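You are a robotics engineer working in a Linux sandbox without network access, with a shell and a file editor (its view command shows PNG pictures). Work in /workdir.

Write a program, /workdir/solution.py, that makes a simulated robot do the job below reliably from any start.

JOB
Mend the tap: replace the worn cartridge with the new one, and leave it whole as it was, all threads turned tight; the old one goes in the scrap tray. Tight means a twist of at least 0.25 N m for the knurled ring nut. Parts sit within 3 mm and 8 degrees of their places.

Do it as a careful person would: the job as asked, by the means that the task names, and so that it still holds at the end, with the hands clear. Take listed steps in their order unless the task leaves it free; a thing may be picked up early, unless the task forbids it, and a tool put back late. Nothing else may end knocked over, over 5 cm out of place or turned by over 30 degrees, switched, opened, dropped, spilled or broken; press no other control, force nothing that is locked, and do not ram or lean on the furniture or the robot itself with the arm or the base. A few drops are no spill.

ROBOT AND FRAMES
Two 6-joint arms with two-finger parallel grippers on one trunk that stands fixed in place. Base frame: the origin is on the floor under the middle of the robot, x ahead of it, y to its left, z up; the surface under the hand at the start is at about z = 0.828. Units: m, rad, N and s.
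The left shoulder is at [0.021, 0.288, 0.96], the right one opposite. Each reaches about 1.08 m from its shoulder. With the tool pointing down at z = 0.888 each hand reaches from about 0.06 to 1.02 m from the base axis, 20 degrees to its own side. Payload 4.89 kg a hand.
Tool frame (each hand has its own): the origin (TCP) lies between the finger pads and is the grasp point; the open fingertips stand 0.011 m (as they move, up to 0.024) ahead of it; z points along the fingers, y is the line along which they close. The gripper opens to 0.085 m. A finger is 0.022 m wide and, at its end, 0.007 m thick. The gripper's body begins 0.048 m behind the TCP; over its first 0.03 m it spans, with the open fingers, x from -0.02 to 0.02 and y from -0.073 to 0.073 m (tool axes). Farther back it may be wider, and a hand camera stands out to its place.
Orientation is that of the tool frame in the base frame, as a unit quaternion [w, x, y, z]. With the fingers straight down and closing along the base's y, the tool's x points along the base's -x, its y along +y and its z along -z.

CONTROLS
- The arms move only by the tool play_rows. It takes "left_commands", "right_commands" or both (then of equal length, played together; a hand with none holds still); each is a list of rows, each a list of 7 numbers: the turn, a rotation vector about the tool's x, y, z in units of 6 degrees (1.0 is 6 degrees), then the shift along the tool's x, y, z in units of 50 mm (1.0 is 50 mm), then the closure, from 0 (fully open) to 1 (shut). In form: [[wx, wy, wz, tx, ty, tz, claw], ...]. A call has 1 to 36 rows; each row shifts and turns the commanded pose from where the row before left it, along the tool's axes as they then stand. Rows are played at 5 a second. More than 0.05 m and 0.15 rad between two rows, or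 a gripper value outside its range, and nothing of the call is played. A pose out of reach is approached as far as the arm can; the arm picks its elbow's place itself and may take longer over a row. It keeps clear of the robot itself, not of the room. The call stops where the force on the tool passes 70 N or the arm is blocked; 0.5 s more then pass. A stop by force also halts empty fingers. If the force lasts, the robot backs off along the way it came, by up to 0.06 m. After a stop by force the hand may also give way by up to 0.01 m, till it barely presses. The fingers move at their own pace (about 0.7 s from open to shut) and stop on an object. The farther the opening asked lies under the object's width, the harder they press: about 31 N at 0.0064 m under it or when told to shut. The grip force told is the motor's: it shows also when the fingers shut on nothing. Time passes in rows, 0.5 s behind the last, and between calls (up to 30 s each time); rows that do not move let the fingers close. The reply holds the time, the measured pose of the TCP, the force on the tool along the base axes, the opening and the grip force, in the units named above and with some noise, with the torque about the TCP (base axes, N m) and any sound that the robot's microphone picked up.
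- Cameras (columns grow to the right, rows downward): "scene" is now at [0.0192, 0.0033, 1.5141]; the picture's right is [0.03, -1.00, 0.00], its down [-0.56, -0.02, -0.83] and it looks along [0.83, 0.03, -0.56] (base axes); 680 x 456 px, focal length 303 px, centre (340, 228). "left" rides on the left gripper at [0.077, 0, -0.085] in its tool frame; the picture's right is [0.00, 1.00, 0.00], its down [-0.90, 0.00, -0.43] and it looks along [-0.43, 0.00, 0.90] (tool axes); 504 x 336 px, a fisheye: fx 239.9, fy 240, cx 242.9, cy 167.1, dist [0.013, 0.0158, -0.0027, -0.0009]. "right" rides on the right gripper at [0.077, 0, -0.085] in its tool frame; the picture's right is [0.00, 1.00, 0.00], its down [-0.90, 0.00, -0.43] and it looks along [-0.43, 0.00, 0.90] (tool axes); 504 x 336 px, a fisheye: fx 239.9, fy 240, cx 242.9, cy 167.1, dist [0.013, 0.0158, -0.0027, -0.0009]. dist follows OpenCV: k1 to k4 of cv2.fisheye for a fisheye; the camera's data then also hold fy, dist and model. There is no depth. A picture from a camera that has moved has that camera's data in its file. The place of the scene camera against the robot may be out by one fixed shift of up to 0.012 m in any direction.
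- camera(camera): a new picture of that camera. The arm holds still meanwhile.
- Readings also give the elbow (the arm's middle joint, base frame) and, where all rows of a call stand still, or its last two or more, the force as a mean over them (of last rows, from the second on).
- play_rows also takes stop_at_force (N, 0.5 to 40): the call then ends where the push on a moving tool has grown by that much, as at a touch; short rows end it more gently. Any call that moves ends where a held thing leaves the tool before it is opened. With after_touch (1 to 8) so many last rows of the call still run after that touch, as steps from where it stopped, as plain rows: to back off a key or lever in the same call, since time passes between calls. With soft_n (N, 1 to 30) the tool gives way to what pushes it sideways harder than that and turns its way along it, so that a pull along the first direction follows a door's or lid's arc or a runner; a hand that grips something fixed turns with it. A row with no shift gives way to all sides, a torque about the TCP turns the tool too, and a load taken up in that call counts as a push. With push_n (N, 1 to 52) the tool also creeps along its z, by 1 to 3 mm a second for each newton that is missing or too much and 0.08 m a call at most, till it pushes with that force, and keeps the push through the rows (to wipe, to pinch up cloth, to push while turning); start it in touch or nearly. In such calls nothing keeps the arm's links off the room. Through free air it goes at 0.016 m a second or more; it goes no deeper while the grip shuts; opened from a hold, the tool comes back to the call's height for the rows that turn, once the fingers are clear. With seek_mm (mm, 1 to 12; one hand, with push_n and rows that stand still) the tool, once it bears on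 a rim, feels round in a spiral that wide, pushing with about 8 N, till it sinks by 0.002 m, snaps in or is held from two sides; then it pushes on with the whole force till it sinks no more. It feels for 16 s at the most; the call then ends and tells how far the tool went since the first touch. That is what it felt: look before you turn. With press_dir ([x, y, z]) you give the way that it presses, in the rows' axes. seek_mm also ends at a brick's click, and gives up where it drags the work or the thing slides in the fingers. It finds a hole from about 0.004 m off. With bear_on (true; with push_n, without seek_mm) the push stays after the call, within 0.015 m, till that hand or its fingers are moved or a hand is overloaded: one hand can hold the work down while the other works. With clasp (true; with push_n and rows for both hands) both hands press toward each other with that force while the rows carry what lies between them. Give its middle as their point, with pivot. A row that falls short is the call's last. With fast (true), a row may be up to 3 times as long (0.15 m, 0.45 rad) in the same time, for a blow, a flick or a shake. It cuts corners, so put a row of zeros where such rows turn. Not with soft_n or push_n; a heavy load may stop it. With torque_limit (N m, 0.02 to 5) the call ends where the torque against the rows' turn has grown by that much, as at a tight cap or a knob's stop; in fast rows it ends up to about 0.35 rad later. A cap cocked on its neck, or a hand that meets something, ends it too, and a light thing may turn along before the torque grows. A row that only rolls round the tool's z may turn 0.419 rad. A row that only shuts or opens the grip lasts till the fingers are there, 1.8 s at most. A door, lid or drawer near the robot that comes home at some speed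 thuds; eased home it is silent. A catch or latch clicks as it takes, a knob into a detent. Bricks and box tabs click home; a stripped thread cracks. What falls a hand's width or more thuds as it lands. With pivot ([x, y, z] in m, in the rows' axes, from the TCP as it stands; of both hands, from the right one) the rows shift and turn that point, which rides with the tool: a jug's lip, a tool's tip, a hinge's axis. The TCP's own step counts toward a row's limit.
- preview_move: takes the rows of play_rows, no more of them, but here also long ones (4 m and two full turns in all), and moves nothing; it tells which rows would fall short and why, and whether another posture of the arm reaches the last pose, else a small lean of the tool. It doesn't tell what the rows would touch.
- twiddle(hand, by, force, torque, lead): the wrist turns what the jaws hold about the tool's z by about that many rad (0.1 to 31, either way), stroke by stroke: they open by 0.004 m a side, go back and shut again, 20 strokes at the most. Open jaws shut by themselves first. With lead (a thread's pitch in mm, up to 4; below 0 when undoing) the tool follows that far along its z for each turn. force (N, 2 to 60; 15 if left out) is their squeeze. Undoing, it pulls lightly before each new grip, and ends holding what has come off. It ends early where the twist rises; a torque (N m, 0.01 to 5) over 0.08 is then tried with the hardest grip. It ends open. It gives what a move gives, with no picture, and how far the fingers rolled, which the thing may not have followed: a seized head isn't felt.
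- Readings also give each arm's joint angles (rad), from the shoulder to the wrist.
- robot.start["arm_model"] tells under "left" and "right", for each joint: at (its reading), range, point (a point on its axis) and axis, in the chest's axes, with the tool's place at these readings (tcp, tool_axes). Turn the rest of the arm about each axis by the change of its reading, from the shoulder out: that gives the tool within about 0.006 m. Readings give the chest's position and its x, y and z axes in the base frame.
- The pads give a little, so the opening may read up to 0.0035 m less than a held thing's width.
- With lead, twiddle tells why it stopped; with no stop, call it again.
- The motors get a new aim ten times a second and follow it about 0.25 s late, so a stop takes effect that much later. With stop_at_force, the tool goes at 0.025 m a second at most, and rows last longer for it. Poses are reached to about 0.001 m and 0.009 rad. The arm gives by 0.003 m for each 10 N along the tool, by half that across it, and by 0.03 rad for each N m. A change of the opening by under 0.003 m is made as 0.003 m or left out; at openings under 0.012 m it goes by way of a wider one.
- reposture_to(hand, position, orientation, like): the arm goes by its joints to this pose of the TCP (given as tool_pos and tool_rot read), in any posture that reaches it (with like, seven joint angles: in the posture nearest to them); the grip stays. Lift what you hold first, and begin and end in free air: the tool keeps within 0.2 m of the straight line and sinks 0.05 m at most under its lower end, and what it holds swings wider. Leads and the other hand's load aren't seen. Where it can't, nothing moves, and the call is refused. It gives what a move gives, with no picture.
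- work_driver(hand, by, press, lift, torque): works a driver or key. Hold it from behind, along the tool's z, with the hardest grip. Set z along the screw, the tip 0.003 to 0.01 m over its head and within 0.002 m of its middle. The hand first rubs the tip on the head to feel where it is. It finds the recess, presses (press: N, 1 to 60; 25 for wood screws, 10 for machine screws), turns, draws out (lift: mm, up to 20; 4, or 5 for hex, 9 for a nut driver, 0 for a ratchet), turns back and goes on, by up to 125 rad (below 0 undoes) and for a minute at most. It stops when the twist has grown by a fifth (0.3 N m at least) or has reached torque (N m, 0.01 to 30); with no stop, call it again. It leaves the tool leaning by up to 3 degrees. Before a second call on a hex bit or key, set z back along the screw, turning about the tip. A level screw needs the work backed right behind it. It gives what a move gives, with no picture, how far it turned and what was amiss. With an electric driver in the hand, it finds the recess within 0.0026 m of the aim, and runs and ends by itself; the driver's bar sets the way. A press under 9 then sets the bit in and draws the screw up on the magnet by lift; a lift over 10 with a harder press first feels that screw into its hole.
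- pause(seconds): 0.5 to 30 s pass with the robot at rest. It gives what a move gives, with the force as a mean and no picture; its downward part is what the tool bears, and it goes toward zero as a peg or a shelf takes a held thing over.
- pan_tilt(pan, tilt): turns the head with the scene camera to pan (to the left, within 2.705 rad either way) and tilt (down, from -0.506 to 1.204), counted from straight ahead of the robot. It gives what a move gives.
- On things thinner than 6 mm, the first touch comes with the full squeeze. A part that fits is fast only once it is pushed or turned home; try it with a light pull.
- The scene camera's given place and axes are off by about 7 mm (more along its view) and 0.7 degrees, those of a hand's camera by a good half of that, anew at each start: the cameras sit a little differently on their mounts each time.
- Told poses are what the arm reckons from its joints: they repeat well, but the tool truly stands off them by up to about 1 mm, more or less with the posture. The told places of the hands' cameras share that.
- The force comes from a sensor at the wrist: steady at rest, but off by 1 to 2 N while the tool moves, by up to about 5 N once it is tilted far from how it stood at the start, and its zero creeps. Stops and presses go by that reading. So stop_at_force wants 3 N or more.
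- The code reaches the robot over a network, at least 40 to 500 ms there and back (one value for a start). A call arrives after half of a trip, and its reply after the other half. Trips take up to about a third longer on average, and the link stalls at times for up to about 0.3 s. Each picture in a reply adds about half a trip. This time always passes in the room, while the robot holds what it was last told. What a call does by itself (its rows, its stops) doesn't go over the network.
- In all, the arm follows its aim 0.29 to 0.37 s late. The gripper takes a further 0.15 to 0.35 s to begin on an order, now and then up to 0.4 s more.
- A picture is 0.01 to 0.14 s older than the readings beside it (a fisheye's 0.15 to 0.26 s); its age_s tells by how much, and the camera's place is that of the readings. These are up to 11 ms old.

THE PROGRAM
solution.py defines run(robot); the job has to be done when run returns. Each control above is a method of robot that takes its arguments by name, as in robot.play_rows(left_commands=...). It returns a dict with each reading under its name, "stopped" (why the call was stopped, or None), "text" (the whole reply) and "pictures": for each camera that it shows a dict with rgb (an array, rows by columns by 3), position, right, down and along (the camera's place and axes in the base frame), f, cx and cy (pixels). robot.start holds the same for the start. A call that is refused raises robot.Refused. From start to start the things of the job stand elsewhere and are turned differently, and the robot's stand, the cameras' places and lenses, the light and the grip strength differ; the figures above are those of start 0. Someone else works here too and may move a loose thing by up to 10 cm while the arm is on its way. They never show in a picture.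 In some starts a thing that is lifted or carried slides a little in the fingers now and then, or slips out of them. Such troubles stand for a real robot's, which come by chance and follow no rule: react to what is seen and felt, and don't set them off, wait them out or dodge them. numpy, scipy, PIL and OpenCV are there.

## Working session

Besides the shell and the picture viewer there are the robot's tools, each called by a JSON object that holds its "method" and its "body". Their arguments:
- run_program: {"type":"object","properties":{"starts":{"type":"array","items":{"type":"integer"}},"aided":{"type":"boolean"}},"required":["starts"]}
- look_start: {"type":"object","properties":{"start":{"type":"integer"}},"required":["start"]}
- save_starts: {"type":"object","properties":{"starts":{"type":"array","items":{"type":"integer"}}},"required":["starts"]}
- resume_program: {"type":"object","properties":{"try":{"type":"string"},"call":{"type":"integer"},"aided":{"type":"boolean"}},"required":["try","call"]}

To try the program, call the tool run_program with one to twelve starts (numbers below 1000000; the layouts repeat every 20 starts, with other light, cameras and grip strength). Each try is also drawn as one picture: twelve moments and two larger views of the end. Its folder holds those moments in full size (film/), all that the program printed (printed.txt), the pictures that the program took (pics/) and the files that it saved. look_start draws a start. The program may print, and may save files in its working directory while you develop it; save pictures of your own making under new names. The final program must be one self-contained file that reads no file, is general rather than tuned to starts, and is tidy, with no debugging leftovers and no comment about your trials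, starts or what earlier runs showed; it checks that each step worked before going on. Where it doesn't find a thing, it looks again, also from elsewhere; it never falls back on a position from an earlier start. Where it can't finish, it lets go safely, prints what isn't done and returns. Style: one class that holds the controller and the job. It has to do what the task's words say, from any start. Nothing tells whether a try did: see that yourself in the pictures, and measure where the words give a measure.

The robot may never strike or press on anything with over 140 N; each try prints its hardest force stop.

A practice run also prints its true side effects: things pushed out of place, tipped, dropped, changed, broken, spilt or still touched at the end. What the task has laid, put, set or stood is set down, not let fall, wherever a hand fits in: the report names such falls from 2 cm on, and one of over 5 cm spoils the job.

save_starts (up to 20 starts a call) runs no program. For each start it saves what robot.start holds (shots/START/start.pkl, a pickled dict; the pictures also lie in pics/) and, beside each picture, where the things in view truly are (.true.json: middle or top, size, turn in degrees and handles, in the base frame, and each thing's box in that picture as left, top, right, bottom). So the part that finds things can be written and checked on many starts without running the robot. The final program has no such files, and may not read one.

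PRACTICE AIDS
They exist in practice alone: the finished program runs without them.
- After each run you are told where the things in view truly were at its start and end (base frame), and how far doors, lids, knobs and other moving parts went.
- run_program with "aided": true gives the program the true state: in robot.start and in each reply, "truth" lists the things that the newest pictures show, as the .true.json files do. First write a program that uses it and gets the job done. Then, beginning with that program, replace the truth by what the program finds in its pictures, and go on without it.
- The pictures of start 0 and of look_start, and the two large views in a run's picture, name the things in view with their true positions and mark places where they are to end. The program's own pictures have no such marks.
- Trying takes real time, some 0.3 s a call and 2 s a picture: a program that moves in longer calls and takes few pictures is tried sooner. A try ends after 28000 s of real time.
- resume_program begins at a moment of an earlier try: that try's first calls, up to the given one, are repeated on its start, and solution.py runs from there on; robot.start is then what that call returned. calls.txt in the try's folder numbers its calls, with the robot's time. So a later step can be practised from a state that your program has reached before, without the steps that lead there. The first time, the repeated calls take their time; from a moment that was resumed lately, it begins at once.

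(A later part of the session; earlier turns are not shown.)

```bash
cd /workdir; sed -n 1,420p src/50_job.py
```

```text
# ---------------------------------------------------------------------------------------------- the job

BENCH = 0.828
TRAVEL = BENCH + 0.224      # a TCP height at which the hand and its load pass over the tap
OVERVIEW = BENCH + 0.31
WORKPLACE = pose((0.62, 0, BENCH))
FULL_OPENING = 0.085
SPARE = 0.016               # how much wider than a part the fingers open round it
FLOORS = {"tap": 0.01, "parts tray": 0.004, "scrap tray": 0.004}
ANY_TURN = np.array([0, 1, -1, 2, -2, 3, -3, 4, -4, 5, -5, 6]) * TURN / 12

# Ways to pinch a part that lies: a point, the opening there, and the closing direction unless it is round there.
LEVER_PINCHES = [((0, 0, 0.013), 0.0415, (0.48, 0.88, 0)), ((0, 0, 0.013), 0.0415, (-0.48, 0.88, 0)),
                 ((-0.036, 0, 0.0255), 0.006, (0, 0, 1)), ((-0.06, 0, 0.028), 0.006, (0, 0, 1))]
CARTRIDGE_PINCHES = [((0, 0, 0.02), 0.035, None), ((0, 0, 0.052), 0.0236, None), ((0, 0, 0.067), 0.009, None)]

# seat: the height of the part's foot over the tap's. rests: the most that it stays over its seat when put on right.
# width, grip: the opening that holds it upright, and the TCP's height over its foot then. keyed: the turns against it
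# at which it can be gripped, where its yaw matters. settles: the tilt at which it is let go when it has been lying.
PARTS = {
    "lever": SimpleNamespace(seat=0.153, rests=0.007, width=0.0415, grip=0.025, keyed=(0, np.pi),
                             pinches=LEVER_PINCHES, settles=0.52, tray="parts tray"),
    "dome": SimpleNamespace(seat=0.120, rests=0.008, width=0.056, grip=0.024, keyed=(),
                            pinches=[((0, 0, 0.012), 0.056, None)], settles=0.52, tray="parts tray"),
    "nut": SimpleNamespace(seat=0.125, rests=0.0075, width=0.049, grip=0.0235, keyed=(),
                           pinches=[((0, 0, 0.0085), 0.049, None)], settles=0.6, tray="parts tray"),
    "new cartridge": SimpleNamespace(seat=0.100, rests=0.0025, width=0.012, grip=0.0775, keyed=ANY_TURN[[0, 5, 6, 11]],
                                     pinches=CARTRIDGE_PINCHES, settles=0.1, tray="parts tray"),
    "worn cartridge": SimpleNamespace(seat=0.100, rests=0.0025, width=0.023, grip=0.0655, keyed=(),
                                      pinches=CARTRIDGE_PINCHES, settles=np.pi / 2, tray="scrap tray"),
}
THREAD_PITCH, THREAD_TURNS, STROKE = 0.0015, 3.1, 5.18
TIGHT = 0.42                # N m, with a margin over what the job asks for

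# How far a fit may move a pose: shifts along and turns about x, y and z.
ON_BENCH = np.array([0.02, 0.02, 0, 0, 0, 0.2])
ROUGHLY = np.array([0.02, 0.02, 0.008, 0, 0, 0.2])
IN_FINGERS = np.array([0.00005, 0.0002, 0.001, 0.002, 0.002, 0.01])
MOUNT = np.array([0.004, 0.004, 0.004, 0.007, 0.007, 0.007])
SEEN, CLEAR = 0.3, 0.5      # the least match that counts as seeing a thing, and one that leaves no doubt


def require(plan, complaint):
    if plan is None:
        raise RuntimeError(complaint)
    return plan


class TapRepair:
    """Holds what is known about the hands and the things, and does the job. A failed check raises RuntimeError."""

    def __init__(self, robot):
        self.robot = robot
        self.readings = robot.start
        self.left, self.right = (
            SimpleNamespace(side=side, model=robot.start["arm_model"][side], opening=FULL_OPENING, mount=None,
                            views=[], holds=None, grip=None, width=None, stance=None,
                            rest=tool_down((0.4, y, BENCH + 0.37)))
            for side, y in (("left", 0.42), ("right", -0.48)))
        self.places = {}                                            # poses of the things that stand by themselves
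        self.stack = ["worn cartridge", "nut", "dome", "lever"]     # what is fitted to the tap
        self.strayed = set()                                        # parts that have to be looked for
        self.engaged = THREAD_TURNS * TURN                          # how far the nut is turned onto its thread
        self.sounds = []
        self.setbacks = 0

    def run(self):
        steps = [("find the tap and the trays", self.survey),
                 ("take off the lever", lambda: self.put_away(self.left, "lever")),
                 ("take off the dome", lambda: self.put_away(self.left, "dome")),
                 ("take off the ring nut", lambda: self.put_away(self.left, "nut")),
                 ("put the worn cartridge in the scrap tray", self.scrap),
                 ("put in the new cartridge", self.put_in_cartridge),
                 ("screw the ring nut tight", self.screw_on),
                 ("press on the dome", lambda: self.press_on("dome")),
                 ("press on the lever", lambda: self.press_on("lever")),
                 ("check the scrap tray", self.check_scrap)]
        while steps and self.attempt(*steps[0]):
            steps.pop(0)
        for hand in (self.left, self.right):
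            self.withdraw(hand)
        print("Not done: " + "; ".join(text for text, _ in steps) if steps else "The tap is mended.")

    def attempt(self, text, step):
        """Do a step. Where one of its checks fails, free the hands and take it up again from how things then stand."""
        for self.setbacks in range(10):
            try:
                for hand in (self.left, self.right):
                    self.back_off(hand)
                    if hand.holds:
                        self.put_down(hand)
                step()
                return True
            except (RuntimeError, self.robot.Refused) as trouble:
                print(f"Trouble while trying to {text}: {trouble}")
        return False

    def withdraw(self, hand):
        """Take the hand clear of the work. What it still holds is first lowered onto what is under it."""
        try:
            if hand.holds:
                self.touch(hand, self.tool(hand)[2, 3] - BENCH, 6)
                self.release(hand)
            self.back_off(hand)
            self.go(hand, self.raised(hand, self.tool(hand), hand.rest[2, 3] - 0.1))
            self.go(hand, hand.rest)
        except (RuntimeError, self.robot.Refused) as trouble:
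            print(f"Trouble while trying to clear the {hand.side} hand: {trouble}")

    # ------------------------------------------------------------------------------------------ moving

    def tool(self, hand):
        w, x, y, z = self.readings[hand.side + "_tool_rot"]
        return pose(self.readings[hand.side + "_tool_pos"], Rotation.from_quat([x, y, z, w]).as_rotvec())

    def width(self, hand):
        return self.readings[hand.side + "_gripper_width"]

    def twist(self, hand):
        return self.readings[hand.side + "_ft_torque"][2]

    def chest(self):
        return pose(self.readings["chest position"], rotation_vector(np.transpose(self.readings["chest axes"])))

    def joints(self, hand, target):
        """The joint angles that put the tool at the target, or None where the arm has no room for that."""
        joints, error = arm_joints(hand.model, inverse(self.chest()) @ target, hand.model["at"])
        joints[6] = wrap(joints[6])
        low, high = np.transpose(hand.model["range"])
        margin = np.array([0.05, 0.05, 0, 0.15, 0.05, 0.05, 0.04])
        free = np.all((joints >= low + margin) & (joints <= high - margin)) and np.sin(joints[5]) > 0.2
        return joints if free and error < 1e-3 else None

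    def within_reach(self, hand, target):
        """The target, drawn toward the shoulder and turned off the wrist's stop as far as need be."""
        inward = unit((carry(self.chest(), np.array(hand.model["point"][0])) - target[:3, 3]) * [1, 1, 0])
        for pull in np.linspace(0, 0.7, 15) ** 2:
            for turn in (0, 0.3):
                if self.joints(hand, spun(shifted(target, pull * inward), turn)) is not None:
                    return spun(shifted(target, pull * inward), turn)
        raise RuntimeError(f"the {hand.side} hand cannot get near its aim")

    def over(self, hand, where, height, yaw=0.0, pitch=0.0):
        return self.within_reach(hand, tool_down((*where[:2, 3], height), yaw, pitch))

    def raised(self, hand, target, height=TRAVEL):
        return self.within_reach(hand, shifted(target, max(height - target[2, 3], 0) * UP))

    def wrist_middle(self, hand):
        """The tool yaw over the tap at which the wrist is in the middle of its range."""
        tool = self.over(hand, self.places["tap"], TRAVEL)
        return yaw_of(tool) - self.joints(hand, tool)[6] * np.sign(hand.model["axis"][6][2])

    def play(self, hand, rows, **options):
        """Play rows of (turn, shift) at the hand's opening. Returns why they were stopped, if they were."""
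        claw = 1 - hand.opening / FULL_OPENING
        rows = [[*map(float, row / np.repeat([np.radians(6), 0.05], 3)), float(claw)] for row in rows]
        for first in range(0, len(rows), 36):
            self.readings = self.robot.play_rows(**{hand.side + "_commands": rows[first:first + 36]}, **options)
            self.sounds.append(str(self.readings.get("heard")))
            if hand.holds and self.width(hand) < max(hand.width - 0.005, 0.002):
                self.note_slip(hand)
            if self.readings["stopped"]:
                break
        return self.readings["stopped"]

    def note_slip(self, hand):
        """The fingers have closed further: the part is gone, or they have caught it higher up."""
        self.readings = self.robot.pause(seconds=2)
        if self.width(hand) < 0.002:
            raise RuntimeError(f"the {self.let_go(hand)} slipped out of the fingers")
        hand.width = self.width(hand)
        hand.grip = inverse(self.tool(hand)) @ shifted(self.tool(hand) @ hand.grip, -0.015 * UP)
        raise RuntimeError(f"the {hand.holds} slid in the fingers")

    def wait(self, hand, rows=2, **options):
        return self.play(hand, np.zeros((rows, 6)), **options)

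    def set_opening(self, hand, opening):
        hand.opening = min(opening, FULL_OPENING)
        self.wait(hand, 1)

    def move(self, hand, target, speed=0.2, **options):
        """Go straight to the target, turning the way that the wrist allows. Returns the reason of a stop."""
        start, chest = self.tool(hand), self.chest()
        first, _ = arm_joints(hand.model, inverse(chest) @ start, self.readings[hand.side + "_joint angles"])
        last = self.joints(hand, target)
        way, turn = target[:3, 3] - start[:3, 3], rotation_vector(inverse(start) @ target)
        short = np.linalg.norm(way) < 0.08 and np.linalg.norm(turn) < 0.04
        if last is None and not short:
            raise RuntimeError(f"the {hand.side} hand cannot reach its aim")

        def turned(part):
            return start @ pose(turn=part * turn) if short else chest @ arm_pose(
                hand.model, first + part * (last - first))[0]

        rate = 12 * max(angle_between(turned(part), turned(part + 1 / 12)) for part in np.arange(12) / 12)
        count = int(max(np.linalg.norm(way) / (speed / 5), rate / 0.145)) + 1
        rows, aim = [], start
        for part in np.arange(1, count + 1) / count:
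            ahead = turned(part)
            ahead[:3, 3] = start[:3, 3] + part * way
            if np.linalg.norm(ahead[:3, 3] - aim[:3, 3]) < 0.12 * MM:   # the arm ignores shorter shifts
                ahead[:3, 3] = aim[:3, 3]
            step = inverse(aim) @ ahead
            rows.append(np.r_[rotation_vector(step), step[:3, 3]])
            aim = ahead
        return self.play(hand, rows, **options)

    def go(self, hand, target, within=0.004, **options):
        """Move to the target through free air, and see that the tool got there."""
        options.setdefault("speed", 0.1 if hand.holds else 0.2)
        for _ in range(3):
            stopped = self.move(hand, target, **options)
            off = max(np.linalg.norm(target[:3, 3] - self.tool(hand)[:3, 3]),
                      0.08 * angle_between(target, self.tool(hand)))
            if off < within or (stopped and "stop_at_force" not in options):
                break
        if off > 0.005:
            raise RuntimeError(f"the {hand.side} hand fell short of its aim")

    def touch(self, hand, depth, force):
        """Lower the tool slowly by up to this depth. Tells whether it met this force on the way."""
        return bool(self.move(hand, shifted(self.tool(hand), -depth * UP), speed=0.012, stop_at_force=force))

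    def travel(self, hand, target):
        """Go to the target over the top of everything, with the other hand out of the way."""
        other = self.right if hand is self.left else self.left
        if distance(self.tool(other), other.rest) > 0.02:
            self.withdraw(other)
        start = self.tool(hand)
        if distance(start, target) > 0.025 or angle_between(start, target) > 0.3:
            for waypoint in (start, target):
                if waypoint[2, 3] < TRAVEL - 0.004:
                    self.go(hand, self.raised(hand, waypoint))
        self.go(hand, target)

    def back_off(self, hand):
        """Free the hand of whatever it was doing: up from the work, with its load if that comes along."""
        if not hand.holds and hand.opening == 0:
            self.set_opening(hand, self.width(hand) + SPARE)
        rise = min(TRAVEL - 0.01 - self.tool(hand)[2, 3], 0.055)
        if rise > 0.005 and self.move(hand, shifted(self.tool(hand), rise * UP), stop_at_force=18) and hand.holds:
            self.release(hand)
            self.back_off(hand)

    # ------------------------------------------------------------------------------------------ looking

    def bodies(self, name):
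        if name != "tap":
            return [(SHAPES[name], np.eye(4))]
        return [(SHAPES["tap"], np.eye(4)), (SHAPES["socket"], pose(0.12 * UP)),
                *[(SHAPES[part], pose(PARTS[part].seat * UP)) for part in self.stack]]

    def tap_bodies(self):
        return placed(make_group(self.bodies("tap"), self.places["tap"], 0))

    def seat(self, name):
        return self.places["tap"] @ pose(PARTS[name].seat * UP)

    def place_of(self, name):
        risen = THREAD_PITCH * np.clip(THREAD_TURNS - self.engaged / TURN, 0, THREAD_TURNS) * (name == "nut")
        return shifted(self.seat(name), risen * UP) if name in self.stack else self.places[name]

    def standing(self, but):
        """The parts that are known to stand by themselves, but for one."""
        return [name for name in PARTS if name in self.places and name not in self.strayed and name != but]

    def floor_under(self, where, margin=0.0):
        """The tray or stand that is under a pose by this margin, if any, and the point under it on what is there."""
        for name in (name for name in FLOORS if name in self.places):
            local, base = carry(inverse(self.places[name]), where[:3, 3])[:2], SHAPES[name][0]
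            if np.all((local > base.low[:2] + margin) & (local < base.high[:2] - margin)):
                return name, np.r_[where[:2, 3], BENCH + FLOORS[name]]
        return None, np.r_[where[:2, 3], BENCH]

    def look(self, hand):
        """A view from the hand's camera. How the hand holds its load is measured anew in it."""
        self.wait(hand)
        picture = self.robot.camera(camera=hand.side)["pictures"][hand.side]
        view = make_view(picture, np.eye(4) if hand.mount is None else hand.mount,
                         [(gripper(self.width(hand)), self.tool(hand))])
        view.tool = self.tool(hand)
        if hand.holds:
            self.measure_grip(hand, view)
            view.blockers.append((SHAPES[hand.holds], self.tool(hand) @ hand.grip))
        return view

    def measure_grip(self, hand, view):
        """Fit the held part to the view; it may have sunk between the pads, and the lever may have swung there."""
        tool, shape = self.tool(hand), SHAPES[hand.holds]
        held, pinch, slides = tool @ hand.grip, tool @ pose((0, 0, 0.015)), np.outer(np.arange(-2, 10) * -0.0015, UP)
        trials = [(0.1, held)]
        for swing in (0, -0.1, 0.1) if hand.holds == "lever" else (0,):
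            where = pinch @ pose(turn=(0, swing, 0)) @ inverse(pinch) @ held
            trials.append((0, shifted(where, slides[match(view, [(shape, where)], slides, 1.2).argmax()])))
        results = []
        for bonus, where in trials:
            freedom = np.kron(np.eye(2), tool[:3, :3])
            freedom[:3, 3:] = np.cross(tool[:3, :3].T, where[:3, 3] - pinch[:3, 3]).T
            group = make_group(self.bodies(hand.holds), where, 0)
            group.freedom = freedom * IN_FINGERS
            if not len(PARTS[hand.holds].keyed):
                group.freedom[3:] -= np.outer(where[:3, 2], where[:3, 2] @ group.freedom[3:])
            fit([view], [group])
            results.append((match(view, placed(group))[0] + bonus, group.pose))
        score, where = max(results, key=lambda entry: entry[0])
        if score > SEEN:
            hand.grip = inverse(tool) @ where

    def measure(self, view, name, freedom=ON_BENCH, radius=0.012):
        """Fit a thing to the view where it is thought to be, or else near by. Tells whether it is there."""
        keyed = name not in PARTS or len(PARTS[name].keyed) > 0
        bodies, freedom = self.bodies(name), freedom * [1, 1, 1, 1, 1, keyed]
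        score, where = search(view, bodies, self.places[name], 0.1 * keyed, radius, freedom)
        if score < CLEAR:
            further, there = search(view, bodies, self.places[name], 0.6 * keyed, 0.11, freedom)
            if further > score + 0.1 and all(distance(there, self.places[part]) > 0.03 for part in self.standing(name)):
                score, where = further, there
        if name == "new cartridge" and score > 0.7 * SEEN:
            where = self.turn_to_lug(view, where)
            score = match(view, [(SHAPES[name], where)])[0]
        if score > SEEN:
            self.places[name] = where
        return score > SEEN

    def turn_to_lug(self, view, where):
        """The cartridge's pose turned to where its red lug shows, or turned well on where none shows."""
        shape = SHAPES["new cartridge"]
        turns = [where @ upright((0, 0, 0), angle) for angle in np.arange(90) * TURN / 90]
        spots = np.array([carry(turned, shape[-1].cloud) for turned in turns])
        red = read(feature_map(view, "red", 0.7), project(view, spots)).mean(1)
        if red.max() < 0.2:
            return turns[35]
        group = make_group([(shape, np.eye(4))], turns[red.argmax()], ON_BENCH)
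        fit([view], [group])
        return group.pose

    def spot(self, view, name, around, radius):
        """Search a view for the tap, a tray or the new cartridge. Tells whether it is there."""
        height = BENCH + FLOORS["parts tray"] * (name in PARTS)
        span = np.pi if name == "tap" else np.pi / 2 * (name in FLOORS)
        score, where = search(view, self.bodies(name), pose((*around[:2, 3], height)), span, radius, ROUGHLY)
        if score > 0.85 * SEEN:
            self.places[name] = shifted(where, (height - where[2, 3]) * UP)
        return score > 0.85 * SEEN

    def scan(self, hand, name):
        """Look for a thing that stands, from above where it was last known and then from further and further off."""
        around = self.places.get(name, WORKPLACE)
        for shift in sorted(grid(0.6, 0.2), key=np.linalg.norm):
            middle = shifted(around, shift)
            if abs(middle[0, 3] - WORKPLACE[0, 3]) < 0.25 and abs(middle[1, 3]) < 0.6:
                self.travel(hand, self.over(hand, middle, OVERVIEW + 0.04, 0.5 * self.setbacks))
                if self.spot(self.look(hand), name, middle, 0.15):
                    return
        raise RuntimeError(f"the {name} is not to be seen")

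    def leads(self, hand, name):
        """Points to look for a strayed part at: under its last place, where the bench has changed, and on the tap."""
        last, top = pose(middle_of(name, self.places[name])), middle_of(name, self.seat(name))
        yield top if distance(last, pose(top)) < 0.025 else self.floor_under(last)[1] + 0.015 * UP
        known = [carry(self.seat(part), HULLS[part]) for part in PARTS]
        spots = self.places["tap"][:3, 3] + lattice((-0.3, -0.5, 0.02), (0.3, 0.5, 0.02), 0.008)
        for earlier in hand.views:
            self.set_opening(hand, FULL_OPENING)
            self.travel(hand, earlier.tool)
            view = self.look(hand)
            there = [carry(self.places[part], HULLS[part]) for part in self.standing(name)]
            amounts = read(changes(view, earlier, known + there), project(view, spots)[None])[0] * in_sight(view, spots)
            for _ in range(3):
                point = spots[amounts.argmax()]
                if amounts.max() > 0.15:
                    yield point
                amounts[np.linalg.norm(spots - point, axis=1) < 0.05] = 0
        yield top

    def find(self, hand, name):
        """Find a part that has fallen or been moved, and note how it stands or lies."""
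        tried = []
        for point in self.leads(hand, name):
            if all(np.linalg.norm(point - other) > 0.02 for other in tried):
                tried.append(point)
                score, where = self.inspect(hand, name, point)
                if score > SEEN:
                    floor = self.floor_under(where)[1]
                    level = tilt_of(where) < 0.1 and abs(where[2, 3] - floor[2]) < 0.003
                    self.places[name] = upright(floor, yaw_of(where)) if level else where
                    return self.strayed.discard(name)
        raise RuntimeError(f"the {name} is not to be seen")

    def inspect(self, hand, name, point):
        """Look at a point from three sides. Returns the best match of the part near it, and its pose."""
        self.set_opening(hand, FULL_OPENING)
        views, obstacles = [], self.obstacles(name)
        for side in (-2.1, 0, 2.1):
            tools = [tool_down(point, side + turn + 0.5 * self.setbacks, 0.3) @ pose((0, 0, -back))
                     for back in (0.1, 0.14, 0.2) for turn in ANY_TURN[:3]]
            tool = self.choose(hand, tools, FULL_OPENING, obstacles, 0.025)
            if tool is not None:
                self.travel(hand, tool)
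                views.append(self.look(hand))
                views[-1].blockers += self.tap_bodies()
                views[-1].blockers += [(SHAPES[part], self.places[part]) for part in self.standing(name)]
        if len(views) < 2:
            return 0, None
        on_tap, results = point[2] > BENCH + 0.09, []
        for radius in (0.018,) if on_tap else (0.042, 0.024):
            floor = self.seat(name)[:3, 3] if on_tap else self.floor_under(pose(point))[1]
            shifts = lattice((-radius, -radius, 0), (radius, radius, 0.054 if on_tap else 0.018), 0.006)
            results.append(locate(views, SHAPES[name], postures(name, floor, on_tap), shifts))
            point = middle_of(name, results[-1][1])
        return max(results, key=lambda entry: entry[0])

    def approach(self, hand, name, hover, **options):
        """Go to hover() and measure the thing from there, until it is seen where it was expected."""
        for _ in range(6):
            if name not in self.places:
                self.scan(hand, name)
```

```bash
cd /workdir; sed -n 421,1000p src/50_job.py
```

```text
            expected = self.places[name]
            self.travel(hand, hover())
            view = self.look(hand)
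            if self.measure(view, name, **options):
                if distance(expected, self.places[name]) < 0.008 and angle_between(expected, self.places[name]) < 0.25:
                    return view
            elif name in PARTS:
                break
            else:
                self.scan(hand, name)
        if name in PARTS:
            self.strayed.add(name)
        raise RuntimeError(f"the {name} is not where it was")

    def calibrate(self, hand, tray):
        """Find how the hand's camera sits on its mount, from views of the tap and a tray from all sides."""
        def view_of(name, height):
            return self.approach(hand, name, lambda: self.over(hand, self.places[name], height),
                                 freedom=ROUGHLY, radius=0.05)

        views = [view_of("tap", OVERVIEW)]
        middle = self.wrist_middle(hand)
        for yaw, pitch in [(middle - 2.4, 0), (middle - 0.8, 0), (0, 0.45), (middle + 0.8, 0), (middle + 2.4, 0)]:
            self.travel(hand, self.over(hand, self.places["tap"], TRAVEL + 0.015, yaw, pitch))
            views.append(self.look(hand))
        views.append(view_of(tray, TRAVEL + 0.04))
        groups = [make_group(self.bodies(name), shifted(self.places[name], (BENCH - self.places[name][2, 3]) * UP),
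                             ON_BENCH) for name in ("tap", tray)]
        for _ in range(2):
            fit(views, groups, MOUNT, reaches=(12, 10, 8, 6, 4, 3, 2, 2, 1.5))
        self.places["tap"], self.places[tray] = (group.pose for group in groups)
        if min(match(view, self.tap_bodies())[0] for view in views[:-1]) < SEEN:
            raise RuntimeError("the views of the tap do not agree")
        hand.mount, hand.views = inverse(views[0].told) @ views[0].pose, [views[-1], *views[:-1]]

    def survey(self):
        scene = make_view(self.robot.camera(camera="scene")["pictures"]["scene"], np.eye(4))
        for name in FLOORS:
            self.spot(scene, name, WORKPLACE, 0.42)
        self.calibrate(self.left, "parts tray")
        if not self.spot(self.left.views[0], "new cartridge", self.places["parts tray"], 0.17):
            self.scan(self.left, "new cartridge")

    # ------------------------------------------------------------------------------------------ picking and placing

    def obstacles(self, but):
        things = [name for name in FLOORS if name in self.places] + self.standing(but)
        return cKDTree(np.vstack([carry(self.places[name] @ within, part.samples[::3, 0])
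                                  for name in things for shape, within in self.bodies(name) for part in shape]))

    def choose(self, hand, tools, opening, obstacles=None, enough=0.01):
        """The first of these tool poses that is in reach and has enough room, else the one with the most, or None."""
        points, most, best = hand_points(opening), 0.0015, None
        for tool in tools:
            room = 1 if obstacles is None else min(
                obstacles.query(carry(tool, points) + rise * UP, distance_upper_bound=enough)[0].min()
                for rise in (0, 0.03, 0.06))
            if (room > most and carry(tool, points)[:, 2].min() > self.floor_under(tool)[1][2] + 0.002
                    and all(self.joints(hand, shifted(tool, rise * UP)) is not None for rise in (0, 0.04))):
                most, best = room, tool
                if room > enough:
                    break
        return best

    def berth(self, hand, name, grip, width, stance):
        """The tool pose, if any, at which a part held like this is set down in its tray, far from the other parts."""
        tray, rated = PARTS[name].tray, []
        others = cKDTree(np.vstack([[9, 9], *[carry(self.places[part], HULLS[part])[:, :2]
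                                              for part in self.standing(name)]]))
        for turn in ANY_TURN:
            where = grounded(name, upright((0, 0, 0), turn) @ stance, FLOORS[tray] * UP)
            own = carry(where, HULLS[name][::5])
            lowest = carry(where @ inverse(grip), hand_points(width))[:, 2].min()
            where = shifted(where, np.clip(FLOORS[tray] + 0.003 - lowest, 0, 0.008) * UP)
            free = np.maximum(SHAPES[tray][0].high - own.max(0) - [0.02, 0.04, 0], 0) * [1, 1, 0]
            for shift in lattice(-free, free, 0.02) if tray == "parts tray" else np.zeros((1, 3)):
                room = min(others.query(carry(self.places[tray], own + shift)[:, :2])[0].min(), 0.12)
                tool = self.places[tray] @ shifted(where, shift) @ inverse(grip)
                awkward = (angle_between(self.places[tray] @ where, self.places["tap"]) if name == "lever"
                           else angle_between(tool, self.tool(hand)))
                if tool[0, 2] > 0.7 * np.linalg.norm(tool[:2, 2]) - 0.1:    # a leaning hand stays on the robot's side
                    rated.append((room - 0.01 * awkward, tool))
        tools = [tool for _, tool in sorted(rated, key=lambda entry: -entry[0])[:150]]
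        return self.choose(hand, tools, width + SPARE, self.obstacles(name))

    def upright_grip(self, hand, name):
        """The tool pose at which to grip a part that stands."""
        part, where = PARTS[name], self.place_of(name)
        turns = part.keyed if len(part.keyed) else ANY_TURN + 0.9 * self.setbacks
        if name == "worn cartridge":
            outward = np.arctan2(*(where[:2, 3] - hand.model["point"][0][:2])[::-1])
            tools = [tool_down(carry(where, 0.046 * UP), outward + turn, 0.25) @ pose((0, 0, -0.0195)) for turn in turns]
        else:
            heading = 0 if len(part.keyed) else -yaw_of(where)
            tools = [where @ tool_down((part.grip + rise) * UP, heading + turn) for rise in (0, 0.005) for turn in turns]
        if len(part.keyed):
            tools = [tool for tool in tools if self.joints(hand, self.seat(name) @ inverse(where) @ tool) is not None]
        tool = self.choose(hand, tools, part.width + SPARE, None if name in self.stack else self.obstacles(name), 0.004)
        return require(tool, f"the {name} cannot be gripped where it stands")

    def lying_grip(self, hand, name):
        """How to grip a part that lies: the tool's pose, the part's pose in it, the opening, and its next stance.

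        One that is upside down is laid on its side, and one on its side is tipped up far enough to come to stand.
        Where there is no room for that, it is only moved to a freer place.
        """
        part, where = PARTS[name], self.places[name]
        tilt, level, plans = tilt_of(where), unit(np.cross(where[:3, 2], UP)), []
        rounds = [upright((0, 0, 0), turn + 0.9 * self.setbacks)[:3, 0] for turn in ANY_TURN] if tilt > 2.5 else [level]
        for rank, (point, width, across) in enumerate(part.pinches):
            closings = rounds if across is None else [where[:3, :3] @ across]
            for closing, side, lean, aside in product(closings, (1, -1), np.arange(-3, 4) * 0.26, (0, -0.006, 0.006)):
                tool = (tool_across(carry(where, np.array(point)), side * closing) @ pose(turn=(0, lean, 0))
                        @ pose((0, 0, 0.008 - finger_reach(width))))
                tipping = (tilt - np.pi / 2) * side * closing if tilt > 2.5 else (tilt - part.settles) * level
                for cost, stance in ((0, pose(turn=tipping) @ where), (3, where)):
                    leans = [np.pi - tilt_of(at) for at in (tool, stance @ inverse(where) @ tool)]
                    if max(leans) < 1.15 and abs(closing[2]) < 0.6:
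                        plans.append((cost + 0.5 * rank + 100 * abs(aside) + leans[0] + max(leans[1] - 0.9, 0),
                                      tool @ pose((0, aside, 0)), inverse(tool) @ where, width, stance))
        obstacles = self.obstacles(name)
        for _, tool, grip, width, stance in sorted(plans, key=lambda plan: plan[0]):
            if (self.choose(hand, [tool], width + SPARE, obstacles) is not None
                    and self.berth(hand, name, grip, width, stance) is not None):
                return tool, grip, width, stance
        raise RuntimeError(f"the {name} cannot be gripped where it lies")

    def close_on(self, hand, name, tool, width):
        """Lower the open fingers round the part and shut them on it."""
        self.go(hand, shifted(tool, min(self.tool(hand)[2, 3] - tool[2, 3] - 0.012, 0.05) * UP))
        self.go(hand, tool, 0.8 * MM, stop_at_force=8)
        self.set_opening(hand, 0)
        if abs(self.width(hand) - width) > 0.005 or self.width(hand) < 0.002:
            raise RuntimeError(f"the fingers did not shut on the {name}")

    def hover_over(self, hand, tool):
        return self.raised(hand, tool, min(tool[2, 3] + 0.075, TRAVEL))

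    def pick_up(self, hand, name):
        """Get a part into the hand, from the tap or wherever it is. One that is to be fitted is stood up first."""
        for _ in range(5):
            if name in self.strayed:
                self.find(hand, name)
            if tilt_of(self.place_of(name)) < 0.7:
                break
            tool, grip, width, stance = self.lying_grip(hand, name)
            self.set_opening(hand, width + SPARE)
            self.travel(hand, self.hover_over(hand, tool))
            self.strayed.add(name)
            self.close_on(hand, name, tool, width)
            self.lift(hand, name, grip, stance)
            if name == "worn cartridge":
                return
            self.put_down(hand)
        else:
            raise RuntimeError(f"the {name} does not come to stand")
        self.set_opening(hand, PARTS[name].width + SPARE)
        self.approach(hand, "tap" if name in self.stack else name,
                      lambda: self.hover_over(hand, self.upright_grip(hand, name)))
        tool = self.upright_grip(hand, name)
        if name not in self.stack:
            self.strayed.add(name)
        self.close_on(hand, name, tool, PARTS[name].width)
        if name == "nut" and name in self.stack:
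            self.unscrew(hand)
        self.lift(hand, name, inverse(self.tool(hand)) @ self.place_of(name), np.eye(4))

    def lift(self, hand, name, grip, stance):
        """Lift the part that the fingers have shut on, at this pose in them. It is to be set down in this stance."""
        start, fitted = self.tool(hand), name in self.stack
        hand.holds, hand.width, hand.grip, hand.stance = name, self.width(hand), grip, stance
        self.stack = [part for part in self.stack if part != name]
        self.strayed.add(name)
        if self.move(hand, shifted(start, 0.012 * UP), speed=0.015, stop_at_force=8 if name == "nut" else 20):
            self.release(hand)
            if fitted or distance(start, self.places["tap"]) < 0.01:
                self.note_fitted(name)
            raise RuntimeError(f"the {name} does not come free")
        self.go(hand, shifted(start, np.clip(TRAVEL - 0.012 - start[2, 3], 0.012, 0.06) * UP), speed=0.05)

    def let_go(self, hand):
        """Note that the hand holds its part no more, and where the part then was."""
        name, hand.holds = hand.holds, None
        self.places[name] = self.tool(hand) @ hand.grip
        return name

    def release(self, hand):
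        self.let_go(hand)
        self.set_opening(hand, self.width(hand) + SPARE)

    def note_fitted(self, name):
        self.places.pop(name, None)
        self.strayed.discard(name)
        self.stack.append(name)

    def put_down(self, hand):
        """Set the held part down in its tray, and see that it stands there if it is meant to."""
        name = hand.holds

        def target():
            return require(self.berth(hand, name, hand.grip, hand.width, hand.stance), f"there is no room for the {name}")

        view = self.approach(hand, PARTS[name].tray, lambda: self.raised(hand, target(), BENCH + 0.19))
        for part in self.standing(name):
            if (PARTS[part].tray == PARTS[name].tray and in_sight(view, carry(self.places[part], HULLS[part])).all()
                    and match(view, [(SHAPES[part], self.places[part])], grid(0.003, 0.001)).max() < 0.7 * SEEN):
                self.measure(view, part)
        tool = target()
        self.travel(hand, shifted(tool, 0.1 * UP))
        self.go(hand, shifted(tool, 0.025 * UP), speed=0.06)
        if not any(self.touch(hand, self.tool(hand)[2, 3] - tool[2, 3] + 0.018, 3.5)
                   and self.tool(hand)[2, 3] < tool[2, 3] + 0.014 for _ in range(3)):
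            raise RuntimeError(f"the {name} did not touch down in its tray")
        self.release(hand)
        self.go(hand, self.tool(hand) @ pose((0, 0, -0.04)), speed=0.05)
        self.go(hand, shifted(self.tool(hand), 0.03 * UP))
        if tilt_of(hand.stance) == 0:
            self.places[name] = upright(self.floor_under(self.places[name])[1], yaw_of(self.places[name]))
            if not self.measure(self.look(hand), name):
                raise RuntimeError(f"the {name} does not stand where it was set down")
            self.strayed.discard(name)
        elif name == "worn cartridge":
            self.find(hand, name)

    # ------------------------------------------------------------------------------------------ taking apart

    def in_tray(self, name):
        if name not in self.standing(None):
            return False
        middle = pose(middle_of(name, self.places[name]))
        return self.floor_under(middle, 0.012)[0] == PARTS[name].tray and middle[2, 3] < BENCH + 0.045

    def put_away(self, hand, name):
        """Set a part down in its tray, from the tap or from wherever it has got to."""
        if self.setbacks < 6 or not self.in_tray(name):
            self.pick_up(hand, name)
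            self.put_down(hand)
        if not self.in_tray(name):
            raise RuntimeError(f"the {name} is not in its tray")

    def regrip_nut(self, hand, yaw):
        """Open the fingers, turn them to this yaw round the nut, and shut them on it again."""
        self.set_opening(hand, PARTS["nut"].width + SPARE)
        tool = tool_down(carry(self.place_of("nut"), (PARTS["nut"].grip - 0.0015) * UP), yaw)
        self.go(hand, tool, 0.8 * MM)
        self.set_opening(hand, 0)
        if abs(self.width(hand) - PARTS["nut"].width) > 0.004:
            raise RuntimeError("the fingers did not shut on the nut")
        return tool

    def unscrew(self, hand):
        """Turn the nut back stroke by stroke, following its thread, until it is free."""
        middle, self.engaged = self.wrist_middle(hand), max(self.engaged, 0)
        while self.engaged > -0.15 * TURN:
            tool = self.regrip_nut(hand, middle - STROKE / 2)
            if self.move(hand, shifted(spun(tool, STROKE), THREAD_PITCH * STROKE / TURN * UP), torque_limit=0.7):
                raise RuntimeError("the nut binds")
            self.engaged -= STROKE
        self.regrip_nut(hand, middle)

    def scrap(self):
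        if self.right.mount is None:
            self.calibrate(self.right, "scrap tray")
        self.put_away(self.right, "worn cartridge")

    def check_scrap(self):
        """See that the worn cartridge is still in the scrap tray, and put it back if it is not."""
        hand, name = self.right, "worn cartridge"
        view = self.approach(hand, "scrap tray", lambda: self.over(hand, self.places["scrap tray"], BENCH + 0.17))
        if name in self.strayed or not self.measure(view, name):
            self.strayed.add(name)
            self.find(hand, name)
        if not self.in_tray(name):
            self.put_away(hand, name)

    # ------------------------------------------------------------------------------------------ building up

    def gap(self, hand):
        """How far the held part is over its seat."""
        return (self.tool(hand) @ hand.grip)[2, 3] - self.seat(hand.holds)[2, 3]

    def offer(self, hand, name):
        """Fetch a part and lower it onto the tap until it rests on or just over its seat."""
        def target():
            turns = [0] if len(PARTS[name].keyed) else ANY_TURN
            return require(self.choose(hand, [spun(self.seat(name), turn) @ inverse(hand.grip) for turn in turns], 0),
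                           f"the {name} cannot be brought to its seat in this grip")

        def lower():
            if not self.touch(hand, max(self.gap(hand), 0) + 0.009, 6):
                raise RuntimeError(f"the {name} meets nothing at its seat")
            return self.gap(hand) < PARTS[name].rests

        self.pick_up(hand, name)
        self.approach(hand, "tap", lambda: self.raised(hand, target()))
        entry = 0.04 if name == "new cartridge" else 0.178 - PARTS[name].seat
        self.go(hand, shifted(target(), entry * UP), 0.8 * MM)
        if lower() or lower():
            return
        self.look(hand)
        if lower():
            return
        self.wait(hand, 8, push_n=8, seek_mm=4)
        if lower():
            return
        for wiggle in (0.1, -0.2) if len(PARTS[name].keyed) else ():
            self.move(hand, spun(self.tool(hand), wiggle), push_n=5, torque_limit=0.2)
            if lower():
                return
        raise RuntimeError(f"the {name} does not go onto its seat")

    def confirm(self, hand, name):
        """Lift the open hand, and see that the part sits at its seat."""
        self.back_off(hand)
        self.stack = [part for part in self.stack if part != name]
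        view = self.look(hand)
        view.blockers.append((SHAPES[name], self.seat(name)))
        self.measure(view, "tap")
        view.blockers[-1:] = self.tap_bodies()
        shifts = np.outer(np.arange(-2, 12) * MM, UP)
        where = shifted(self.seat(name), shifts[match(view, [(SHAPES[name], self.seat(name))], shifts).argmax()])
        group = make_group(self.bodies(name), where, [0.0001, 0.0001, 0.004, 0, 0, 0.1])
        fit([view], [group])
        self.places[name] = group.pose
        if match(view, placed(group))[0] < 0.7 * SEEN or abs(group.pose[2, 3] - self.seat(name)[2, 3]) > 0.0025:
            self.strayed.add(name)
            raise RuntimeError(f"the {name} is not at its seat")
        self.note_fitted(name)

    def put_in_cartridge(self):
        self.offer(self.left, "new cartridge")
        self.release(self.left)
        self.confirm(self.left, "new cartridge")

    def press_on(self, name):
        """Put the dome or the lever on, and press on its top with the fingertips until it snaps home."""
        hand, opening = self.left, 0.55 * PARTS[name].width
        self.sounds.clear()
        self.offer(hand, name)
        self.release(hand)
        above = carry(self.seat(name), (HULLS[name][:, 2].max() + finger_reach(opening) + 0.014) * UP)
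        self.go(hand, tool_down(above, yaw_of(self.tool(hand))), 1.2 * MM)
        self.set_opening(hand, opening)
        for force in (26, 40):
            self.touch(hand, 0.045, force)
            if any("snap" in sound for sound in self.sounds):
                return self.confirm(hand, name)
        raise RuntimeError(f"the {name} did not snap home")

    def screw_on(self):
        """Put the nut on, run it down its thread, and turn it in small steps until it is tight."""
        hand = self.left
        self.offer(hand, "nut")
        self.release(hand)
        self.note_fitted("nut")
        middle, self.engaged = self.wrist_middle(hand), 0
        for _ in range(7):
            tool = self.regrip_nut(hand, middle + STROKE / 2)
            wrist = self.readings[hand.side + "_joint angles"][6]
            stopped = self.move(hand, spun(tool, -STROKE), push_n=3, torque_limit=0.15)
            self.engaged += abs(self.readings[hand.side + "_joint angles"][6] - wrist)
            if stopped and self.engaged > (THREAD_TURNS - 0.6) * TURN:
                break
        else:
            raise RuntimeError("the nut does not run down its thread")
        self.set_opening(hand, PARTS["nut"].width + SPARE)
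        zero, twists = self.twist(hand), [0, 0]
        self.regrip_nut(hand, middle + STROKE / 2)
        while np.mean(twists[-3:]) < TIGHT:
            if len(twists) > 80:
                raise RuntimeError("the nut does not get tight")
            self.move(hand, spun(self.tool(hand), -0.035))
            twists.append(self.twist(hand) - zero)
        self.confirm(hand, "nut")


def run(robot):
    TapRepair(robot).run()
```

```bash
cd /workdir; cat mk.sh; cat dev/ed.py; cat dev/wrap.py; cat dev/inject.py; cat dev/p1.py; cat dev/sum.sh; cat dev/lib2.py; cat dev/v3.py; cat dev/events.py; ls runs | tail -20
```

```text
#!/bin/bash
# mk.sh final | mk.sh [extra dev files]
cd /workdir
if [ "$1" = final ]; then cat src/*.py > solution.py; else cat src/*.py dev/wrap.py "$@" > solution.py; fi
python -m py_compile solution.py && wc -l solution.py
def sub(path, old, new):
    s=open(path).read(); assert s.count(old)==1, (path, s.count(old), old[:60]); open(path,'w').write(s.replace(old,new))
def between(path, a, b, new):
    s=open(path).read(); i=s.index(a); j=s.index(b,i); open(path,'w').write(s[:i]+new+s[j:])
G,S,V,J,W='src/10_geometry.py','src/20_shapes.py','src/30_vision.py','src/50_job.py','dev/wrap.py'


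# ==== dev wrapper (never in the final file)
import json, pickle, time as _time, traceback, functools
cv2.setNumThreads(1)
np.set_printoptions(precision=1, suppress=True, linewidth=200)
_log = open('log.txt', 'w'); _tr = open('truth.jsonl', 'w')
_S = SimpleNamespace(job=None, known={}, t=0, n=0, depth=0, pic=0)
_TN={'tap':'spare mixer tap','lever':'tap lever','dome':'cover dome','nut':'knurled ring nut','new cartridge':'new cartridge','worn cartridge':'worn cartridge','parts tray':'tap parts tray','scrap tray':'scrap tray'}
_OFF={'tap':(-.031,.0675),'lever':(-.0325,.0175),'dome':(0,.0155),'nut':(0,.008),'new cartridge':(-.0015,.036),'worn cartridge':(-.0015,.036),'parts tray':(0,.0065),'scrap tray':(0,.015)}
def LOG(*a): print('%3d t%3.0f' % (_S.n, _S.t), ' ' * _S.depth, *a, file=_log, flush=True)
def _err(name, where):
    t = _S.known.get(_TN[name])
    if not t: return ''
    c = carry(where, np.array([_OFF[name][0], 0, _OFF[name][1]]))
    return 'err %s yaw %.1f tilt %.1f/%d' % ((c - t['centre']) / MM, np.degrees(wrap(yaw_of(where) - np.radians(t['yaw'] + 90))), np.degrees(np.arccos(np.clip(where[2, 2], -1, 1))), t['tilt'])
class _Proxy:
    def __init__(s, r): s.r = r; s.start = r.start; s.Refused = r.Refused; s.note(r.start)
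    def note(s, o):
        _S.t = o.get('time_s', _S.t)
        th = {t['name']: t for t in o.get('truth') or [] if 'tilt' in t}; _S.known.update(th)
        print(json.dumps(dict(n=_S.n, t=o.get('time_s'), L=o.get('left_tool_pos'), Lq=o.get('left_tool_rot'), Lw=o.get('left_gripper_width'), R=o.get('right_tool_pos'), Rq=o.get('right_tool_rot'), Rw=o.get('right_gripper_width'), heard=o.get('heard'), stopped=o.get('stopped'), things={n: t['centre'] + [t['yaw'], t['tilt']] for n, t in th.items()})), file=_tr, flush=True)
    def __getattr__(s, name):
        def call(**kw):
            o = getattr(s.r, name)(**kw); _S.n += 1; s.note(o)
            if name == 'camera':
                j = _S.job; _S.pic += 1
                pickle.dump(dict(pic=o['pictures'][kw['camera']], truth=list(_S.known.values()), read={k: v for k, v in j.readings.items() if k != 'pictures'}, state=_state(j)), open('p%03d.pkl' % _S.n, 'wb'))
            elif name == 'play_rows':
                h = 'left' if 'left_commands' in kw else 'right'; opt = {k: v for k, v in kw.items() if 'commands' not in k}
                rows = np.array(kw[h + '_commands'])
                if opt or o['stopped'] or o.get('heard') or np.any(rows[:, :6]):
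                    LOG('.', h[0], len(rows), *['%s=%s' % (k[:6], v) for k, v in opt.items()], 'at', np.array(o[h + '_tool_pos']) / MM, 'F', np.array(o[h + '_contact_force']), 'Tz', o[h + '_ft_torque'][2], 'w%.1f' % (o[h + '_gripper_width'] / MM), (o['stopped'] or '').split('): ')[-1][:34], o.get('heard') or '')
            return o
        return call
def _state(j):
    return dict(places=dict(j.places), stack=list(j.stack), strayed=set(j.strayed), engaged=j.engaged, setbacks=j.setbacks, hands={h.side: {k: v for k, v in vars(h).items() if k != 'views'} for h in (j.left, j.right)})
def _trace(name, after=None):
    f = getattr(TapRepair, name)
    def g(self, *a, **kw):
        args = [x if isinstance(x, str) else x.side for x in a if isinstance(x, str) or hasattr(x, 'side')]
        if not after: LOG('>', name, *args)
        _S.depth += 1; t = _time.process_time()
        try: r = f(self, *a, **kw)
        except RuntimeError as e:
            if not hasattr(e, 'told'): e.told = 1; LOG('!!', e)
            raise
        finally: _S.depth -= 1
        if after: LOG('=', name, *args, after(self, r, *a), 'cpu%.0f' % (_time.process_time() - t))
        return r
    setattr(TapRepair, name, g)
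_search = search
def search(*a, **kw):
    r = _search(*a, **kw); _S.q = r[0]; return r
for _n in ('survey', 'find', 'scan', 'pick_up', 'put_down', 'unscrew', 'offer', 'scrap', 'check_scrap', 'screw_on', 'press_on', 'lying_grip', 'note_slip'):
    if hasattr(TapRepair, _n): _trace(_n)
_trace('measure', lambda s, r, v, n, *a: '%s q%.2f %s' % (r, _S.q, _err(n, s.places[n])))
_trace('spot', lambda s, r, v, n, *a: '%s q%.2f %s' % (r, _S.q, (s.places[n][:3, 3] / MM, _err(n, s.places[n])) if r else ''))
_mg = TapRepair.measure_grip
def _mg2(s, h, v):
    _S.prior = _err(h.holds, s.tool(h) @ h.grip); _mg(s, h, v)
TapRepair.measure_grip = _mg2
_trace('measure_grip', lambda s, r, h, v: '%s q%.2f grip %s %s %s PRIOR %s' % (h.holds, match(v, [(SHAPES[h.holds], s.tool(h) @ h.grip)])[0], h.grip[:3, 3] / MM, np.degrees(h.grip[:2, 2]), _err(h.holds, s.tool(h) @ h.grip), _S.prior[4:]))
_trace('calibrate', lambda s, r, h, t: '%s %s %s' % (h.mount[:3, 3] / MM, rotation_vector(h.mount) / MM, _err('tap', s.places['tap'])))
_trace('twist', lambda s, r, h: '%.2f nut yaw %s' % (r, _S.known.get(_TN['nut'], {}).get('yaw')))
_trace('gap', lambda s, r, h: '%.1f' % (r / MM))
_locate = locate
def locate(*a, **kw):
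    r = _locate(*a, **kw); _S.q = r[0]; _S.w = r[1]; return r
_trace('inspect', lambda s, r, h, n, w: 'at %s q%.2f %s' % (w / MM, r[0], _err(n, r[1]) if r[1] is not None else ''))
_match = match
def match(*a, **kw):
    r = _match(*a, **kw); _S.m = r[0]; return r
_fit = fit
def fit(views, groups, *a, **kw):
    _fit(views, groups, *a, **kw); _S.g = groups[0]
_trace('confirm', lambda s, r, h, n: 'q%.2f dz %.1f %s' % (_S.m, (_S.g.pose[2, 3] - s.seat(n)[2, 3]) / MM, _err(n, _S.g.pose)))
_print = print
_said = []
def print(*a, **kw):
    if 'file' in kw: return _print(*a, **kw)
    LOG('PRINT', *a); _said.append(' '.join(map(str, a)))
def run(robot):
    _S.job = TapRepair(_Proxy(robot))
    try: MAIN(_S.job)
    except Exception:
        LOG(traceback.format_exc()); _print(traceback.format_exc()[-900:])
    _print('t', _S.t, 'calls', _S.n, 'cpu %.0f' % _time.process_time(), 'troubles', len(_said) - 1, _said[-1][:100] if _said else '')
def MAIN(job): job.run()

# ==== dev: drop injector
_INJ = SimpleNamespace(rng=None, plan={}, carries={}, held=None, calls=0)
def _plan(job, parts, tilts):
    _INJ.rng = rng = np.random.default_rng(int(abs(job.robot.start['left_tool_pos'][0]) * 1e4 + abs(job.robot.start['right_tool_pos'][1]) * 1e8) + SEED)
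    for name in parts:
        _INJ.plan[name] = dict(carry=int(rng.integers(1, 3)) if 'cart' not in name else 1, call=int(rng.integers(1, 5)), tilt=float(rng.choice(tilts)) * rng.choice([-1, 1]), axis=int(rng.random() < .75))
    LOG('PLAN', _INJ.plan)
_lift = TapRepair.lift
def _lift2(self, hand, name, *a):
    _INJ.carries[name] = _INJ.carries.get(name, 0) + 1; _INJ.calls = 0
    return _lift(self, hand, name, *a)
TapRepair.lift = _lift2
_play = TapRepair.play
def _play2(self, hand, rows, **options):
    p = _INJ.plan.get(hand.holds)
    if p and p['carry'] == _INJ.carries.get(hand.holds) and np.any(rows) and not options:
        _INJ.calls += 1
        if _INJ.calls >= p['call']:
            del _INJ.plan[hand.holds]; name = hand.holds
            k = int(_INJ.rng.integers(1, len(rows) + 1)); _play(self, hand, rows[:k])
            high = self.tool(hand)[2, 3] > BENCH + 0.2 or (self.tool(hand)[2, 3] > BENCH + 0.1 and distance(self.tool(hand), self.places['tap']) > .15)
            n = int(abs(p['tilt']) / 0.14) if high else 0; row = np.zeros(6); row[p['axis']] = 0.14 * np.sign(p['tilt'])
            if n and distance(self.tool(hand), self.places['tap']) < .15: _play(self, hand, [np.r_[0, 0, 0, 0, 0, -.02]])
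            if n: _play(self, hand, [row] * n)
            hand.holds = None; hand.opening = hand.width + 0.02; _play(self, hand, np.zeros((1, 6)))
            if n: _play(self, hand, [-row] * n)
            LOG('INJECT', name, 'tilt', n * 8, 'at', self.tool(hand)[:3, 3] / MM)
            hand.holds = name; hand.opening = 0
            return _play(self, hand, np.zeros((1, 6)))
    return _play(self, hand, rows, **options)
TapRepair.play = _play2
SEED = 1
def MAIN(job):
    _plan(job, list(PARTS), [0, 0, 0.5, 1.0])
    job.run()
#!/bin/bash
# sum.sh run [max lines]
grep -E 'INJECT|PRINT|inspect|lying_grip|= lying|Traceback|Error' runs/$1/log.txt | sed 's/Trouble while trying to //; s/  */ /g' | cut -c1-135 | uniq -f3 | head -${2:-30}
import sys,glob,pickle,time,json,copy
sys.path.insert(0,'/workdir/dev')
for _f in sorted(glob.glob('/workdir/src/*.py')): exec(compile(open(_f).read(),_f,'exec'))
from mont import mont
_src=open('/workdir/dev/lib.py').read().split('\n'); exec('\n'.join(_src[4:]))
cv2.setNumThreads(1)
def load(run,n):
    """job (state as at the picture), hand, view"""
    d=pickle.load(open(f'/workdir/runs/{run}/p{n:03d}.pkl','rb')); p=d['pic']; r=d['read']; st=d['state']
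    j=TapRepair.__new__(TapRepair); j.readings=r; j.first_views=[]; j.sounds=[]
    for k,v in st.items():
        if k!='hands': setattr(j,k,v)
    j.left=SimpleNamespace(**st['hands']['left']); j.right=SimpleNamespace(**st['hands']['right'])
    h=min((j.left,j.right),key=lambda h:np.linalg.norm(np.array(r[h.side+'_tool_pos'])-p['position']))
    v=make_view(p,np.eye(4) if h.mount is None or p.get('dist') is None else h.mount,[(gripper(j.width(h)),j.tool(h))]); v.rgb=p['rgb']
    v.truth={t['name']:t for t in d['truth'] or [] if 'tilt' in t}
    return j,h,v
def pics(run): return [int(f[-7:-4]) for f in sorted(glob.glob(f'/workdir/runs/{run}/p[0-9]*.pkl'))]
from lib2 import *
def T(f,*a):
    t=time.time(); r=f(*a); print(f.__name__,'%.1fs'%(time.time()-t),end=' '); return r
for run,ns,name in (('017_start9',(189,194,199),'worn cartridge'),('017_start9',(170,175,180),'worn cartridge'),('017_start10',(130,135,140),'nut'),('016_start7',(239,244,249),'nut'),('016_start7',(220,225,230),'nut')):
    vs=[]
    for n in ns:
        j,h,v=load(run,n); v.blockers+=j.tap_bodies()+[(SHAPES[p],j.places[p]) for p in j.standing(name)]; vs.append(v)
    t=v.truth[TN[name]]; pt=np.array(t['centre'])+[.02,-.025,0]; reach=np.array((.042,.042,.018))
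    q,w=T(locate,vs,SHAPES[name],postures(name,j.floor_under(pose(pt))[1],False),lattice(reach*[-1,-1,0],reach,.006))
    print(run,name,'q%.2f'%q,(middle_of(name,w)-t['centre'])/MM,np.degrees(tilt_of(w)),t['tilt'])
    j.places[name]=w; j.setbacks=0
    if tilt_of(w)>.7:
        tool,grip,width,st=T(j.lying_grip,h,name); print(tool[:3,3],tool[:3,2],width,np.degrees(tilt_of(st)))
    else: print(T(j.upright_grip,h,name)[:3,3])
import sys,json,numpy as np
from scipy.spatial.transform import Rotation as Rot
np.set_printoptions(precision=1,suppress=True)
def q2R(q): return Rot.from_quat([q[1],q[2],q[3],q[0]]).as_matrix()
N=['spare mixer tap','new cartridge','worn cartridge','cover dome','tap lever','knurled ring nut','scrap tray','tap parts tray']
for run in sys.argv[1:]:
    print('==',run); prev={}; cur=None; snd=[]
    for k,l in enumerate(open(run+'/truth.jsonl')):
        r=json.loads(l)
        if r['L']: cur=r
        if r.get('heard'): snd.append('%.0f:%s'%(cur['t'],r['heard']))
        for n in N:
            if n not in r['things']: continue
            v=r['things'][n]; p=np.array(v[:3]); rel={}
            for h in 'LR':
                R=q2R(cur[h+'q']); hy=np.degrees(np.arctan2(-R[0,1],R[1,1]))
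                rel[h]=(R.T@(p-cur[h])*1000,(v[3]-hy+180)%360-180)
            if n in prev:
                p0,v0,rel0,t0=prev[n]
                still=np.linalg.norm(p-p0)<0.0025 and abs((v[3]-v0[3]+180)%360-180)<3 and abs(v[4]-v0[4])<2
                held=any(np.linalg.norm(rel[h][0]-rel0[h][0])<1.9 and abs((rel[h][1]-rel0[h][1]+180)%360-180)<2.5 for h in 'LR') and abs(v[4]-v0[4])<2
                if not still and not held:
                    h=min('LR',key=lambda h:np.linalg.norm(rel0[h][0]))
                    print('  t %.0f-%.0f'%(t0,cur['t']),n,v0,'->',v,'| in',h,rel0[h][0],round(rel0[h][1]),'->',rel[h][0],round(rel[h][1]),'w',cur[h+'w'])
            prev[n]=(p,v,rel,cur['t'])
    print('  ',' '.join(snd))
016_start7
017_start1
017_start10
017_start12
017_start13
017_start18
017_start19
017_start4
017_start6
017_start8
017_start9
018_start12
018_start19
018_start4
018_start6
018_start9
019_start0
019_start11
019_start3
019_start5
```

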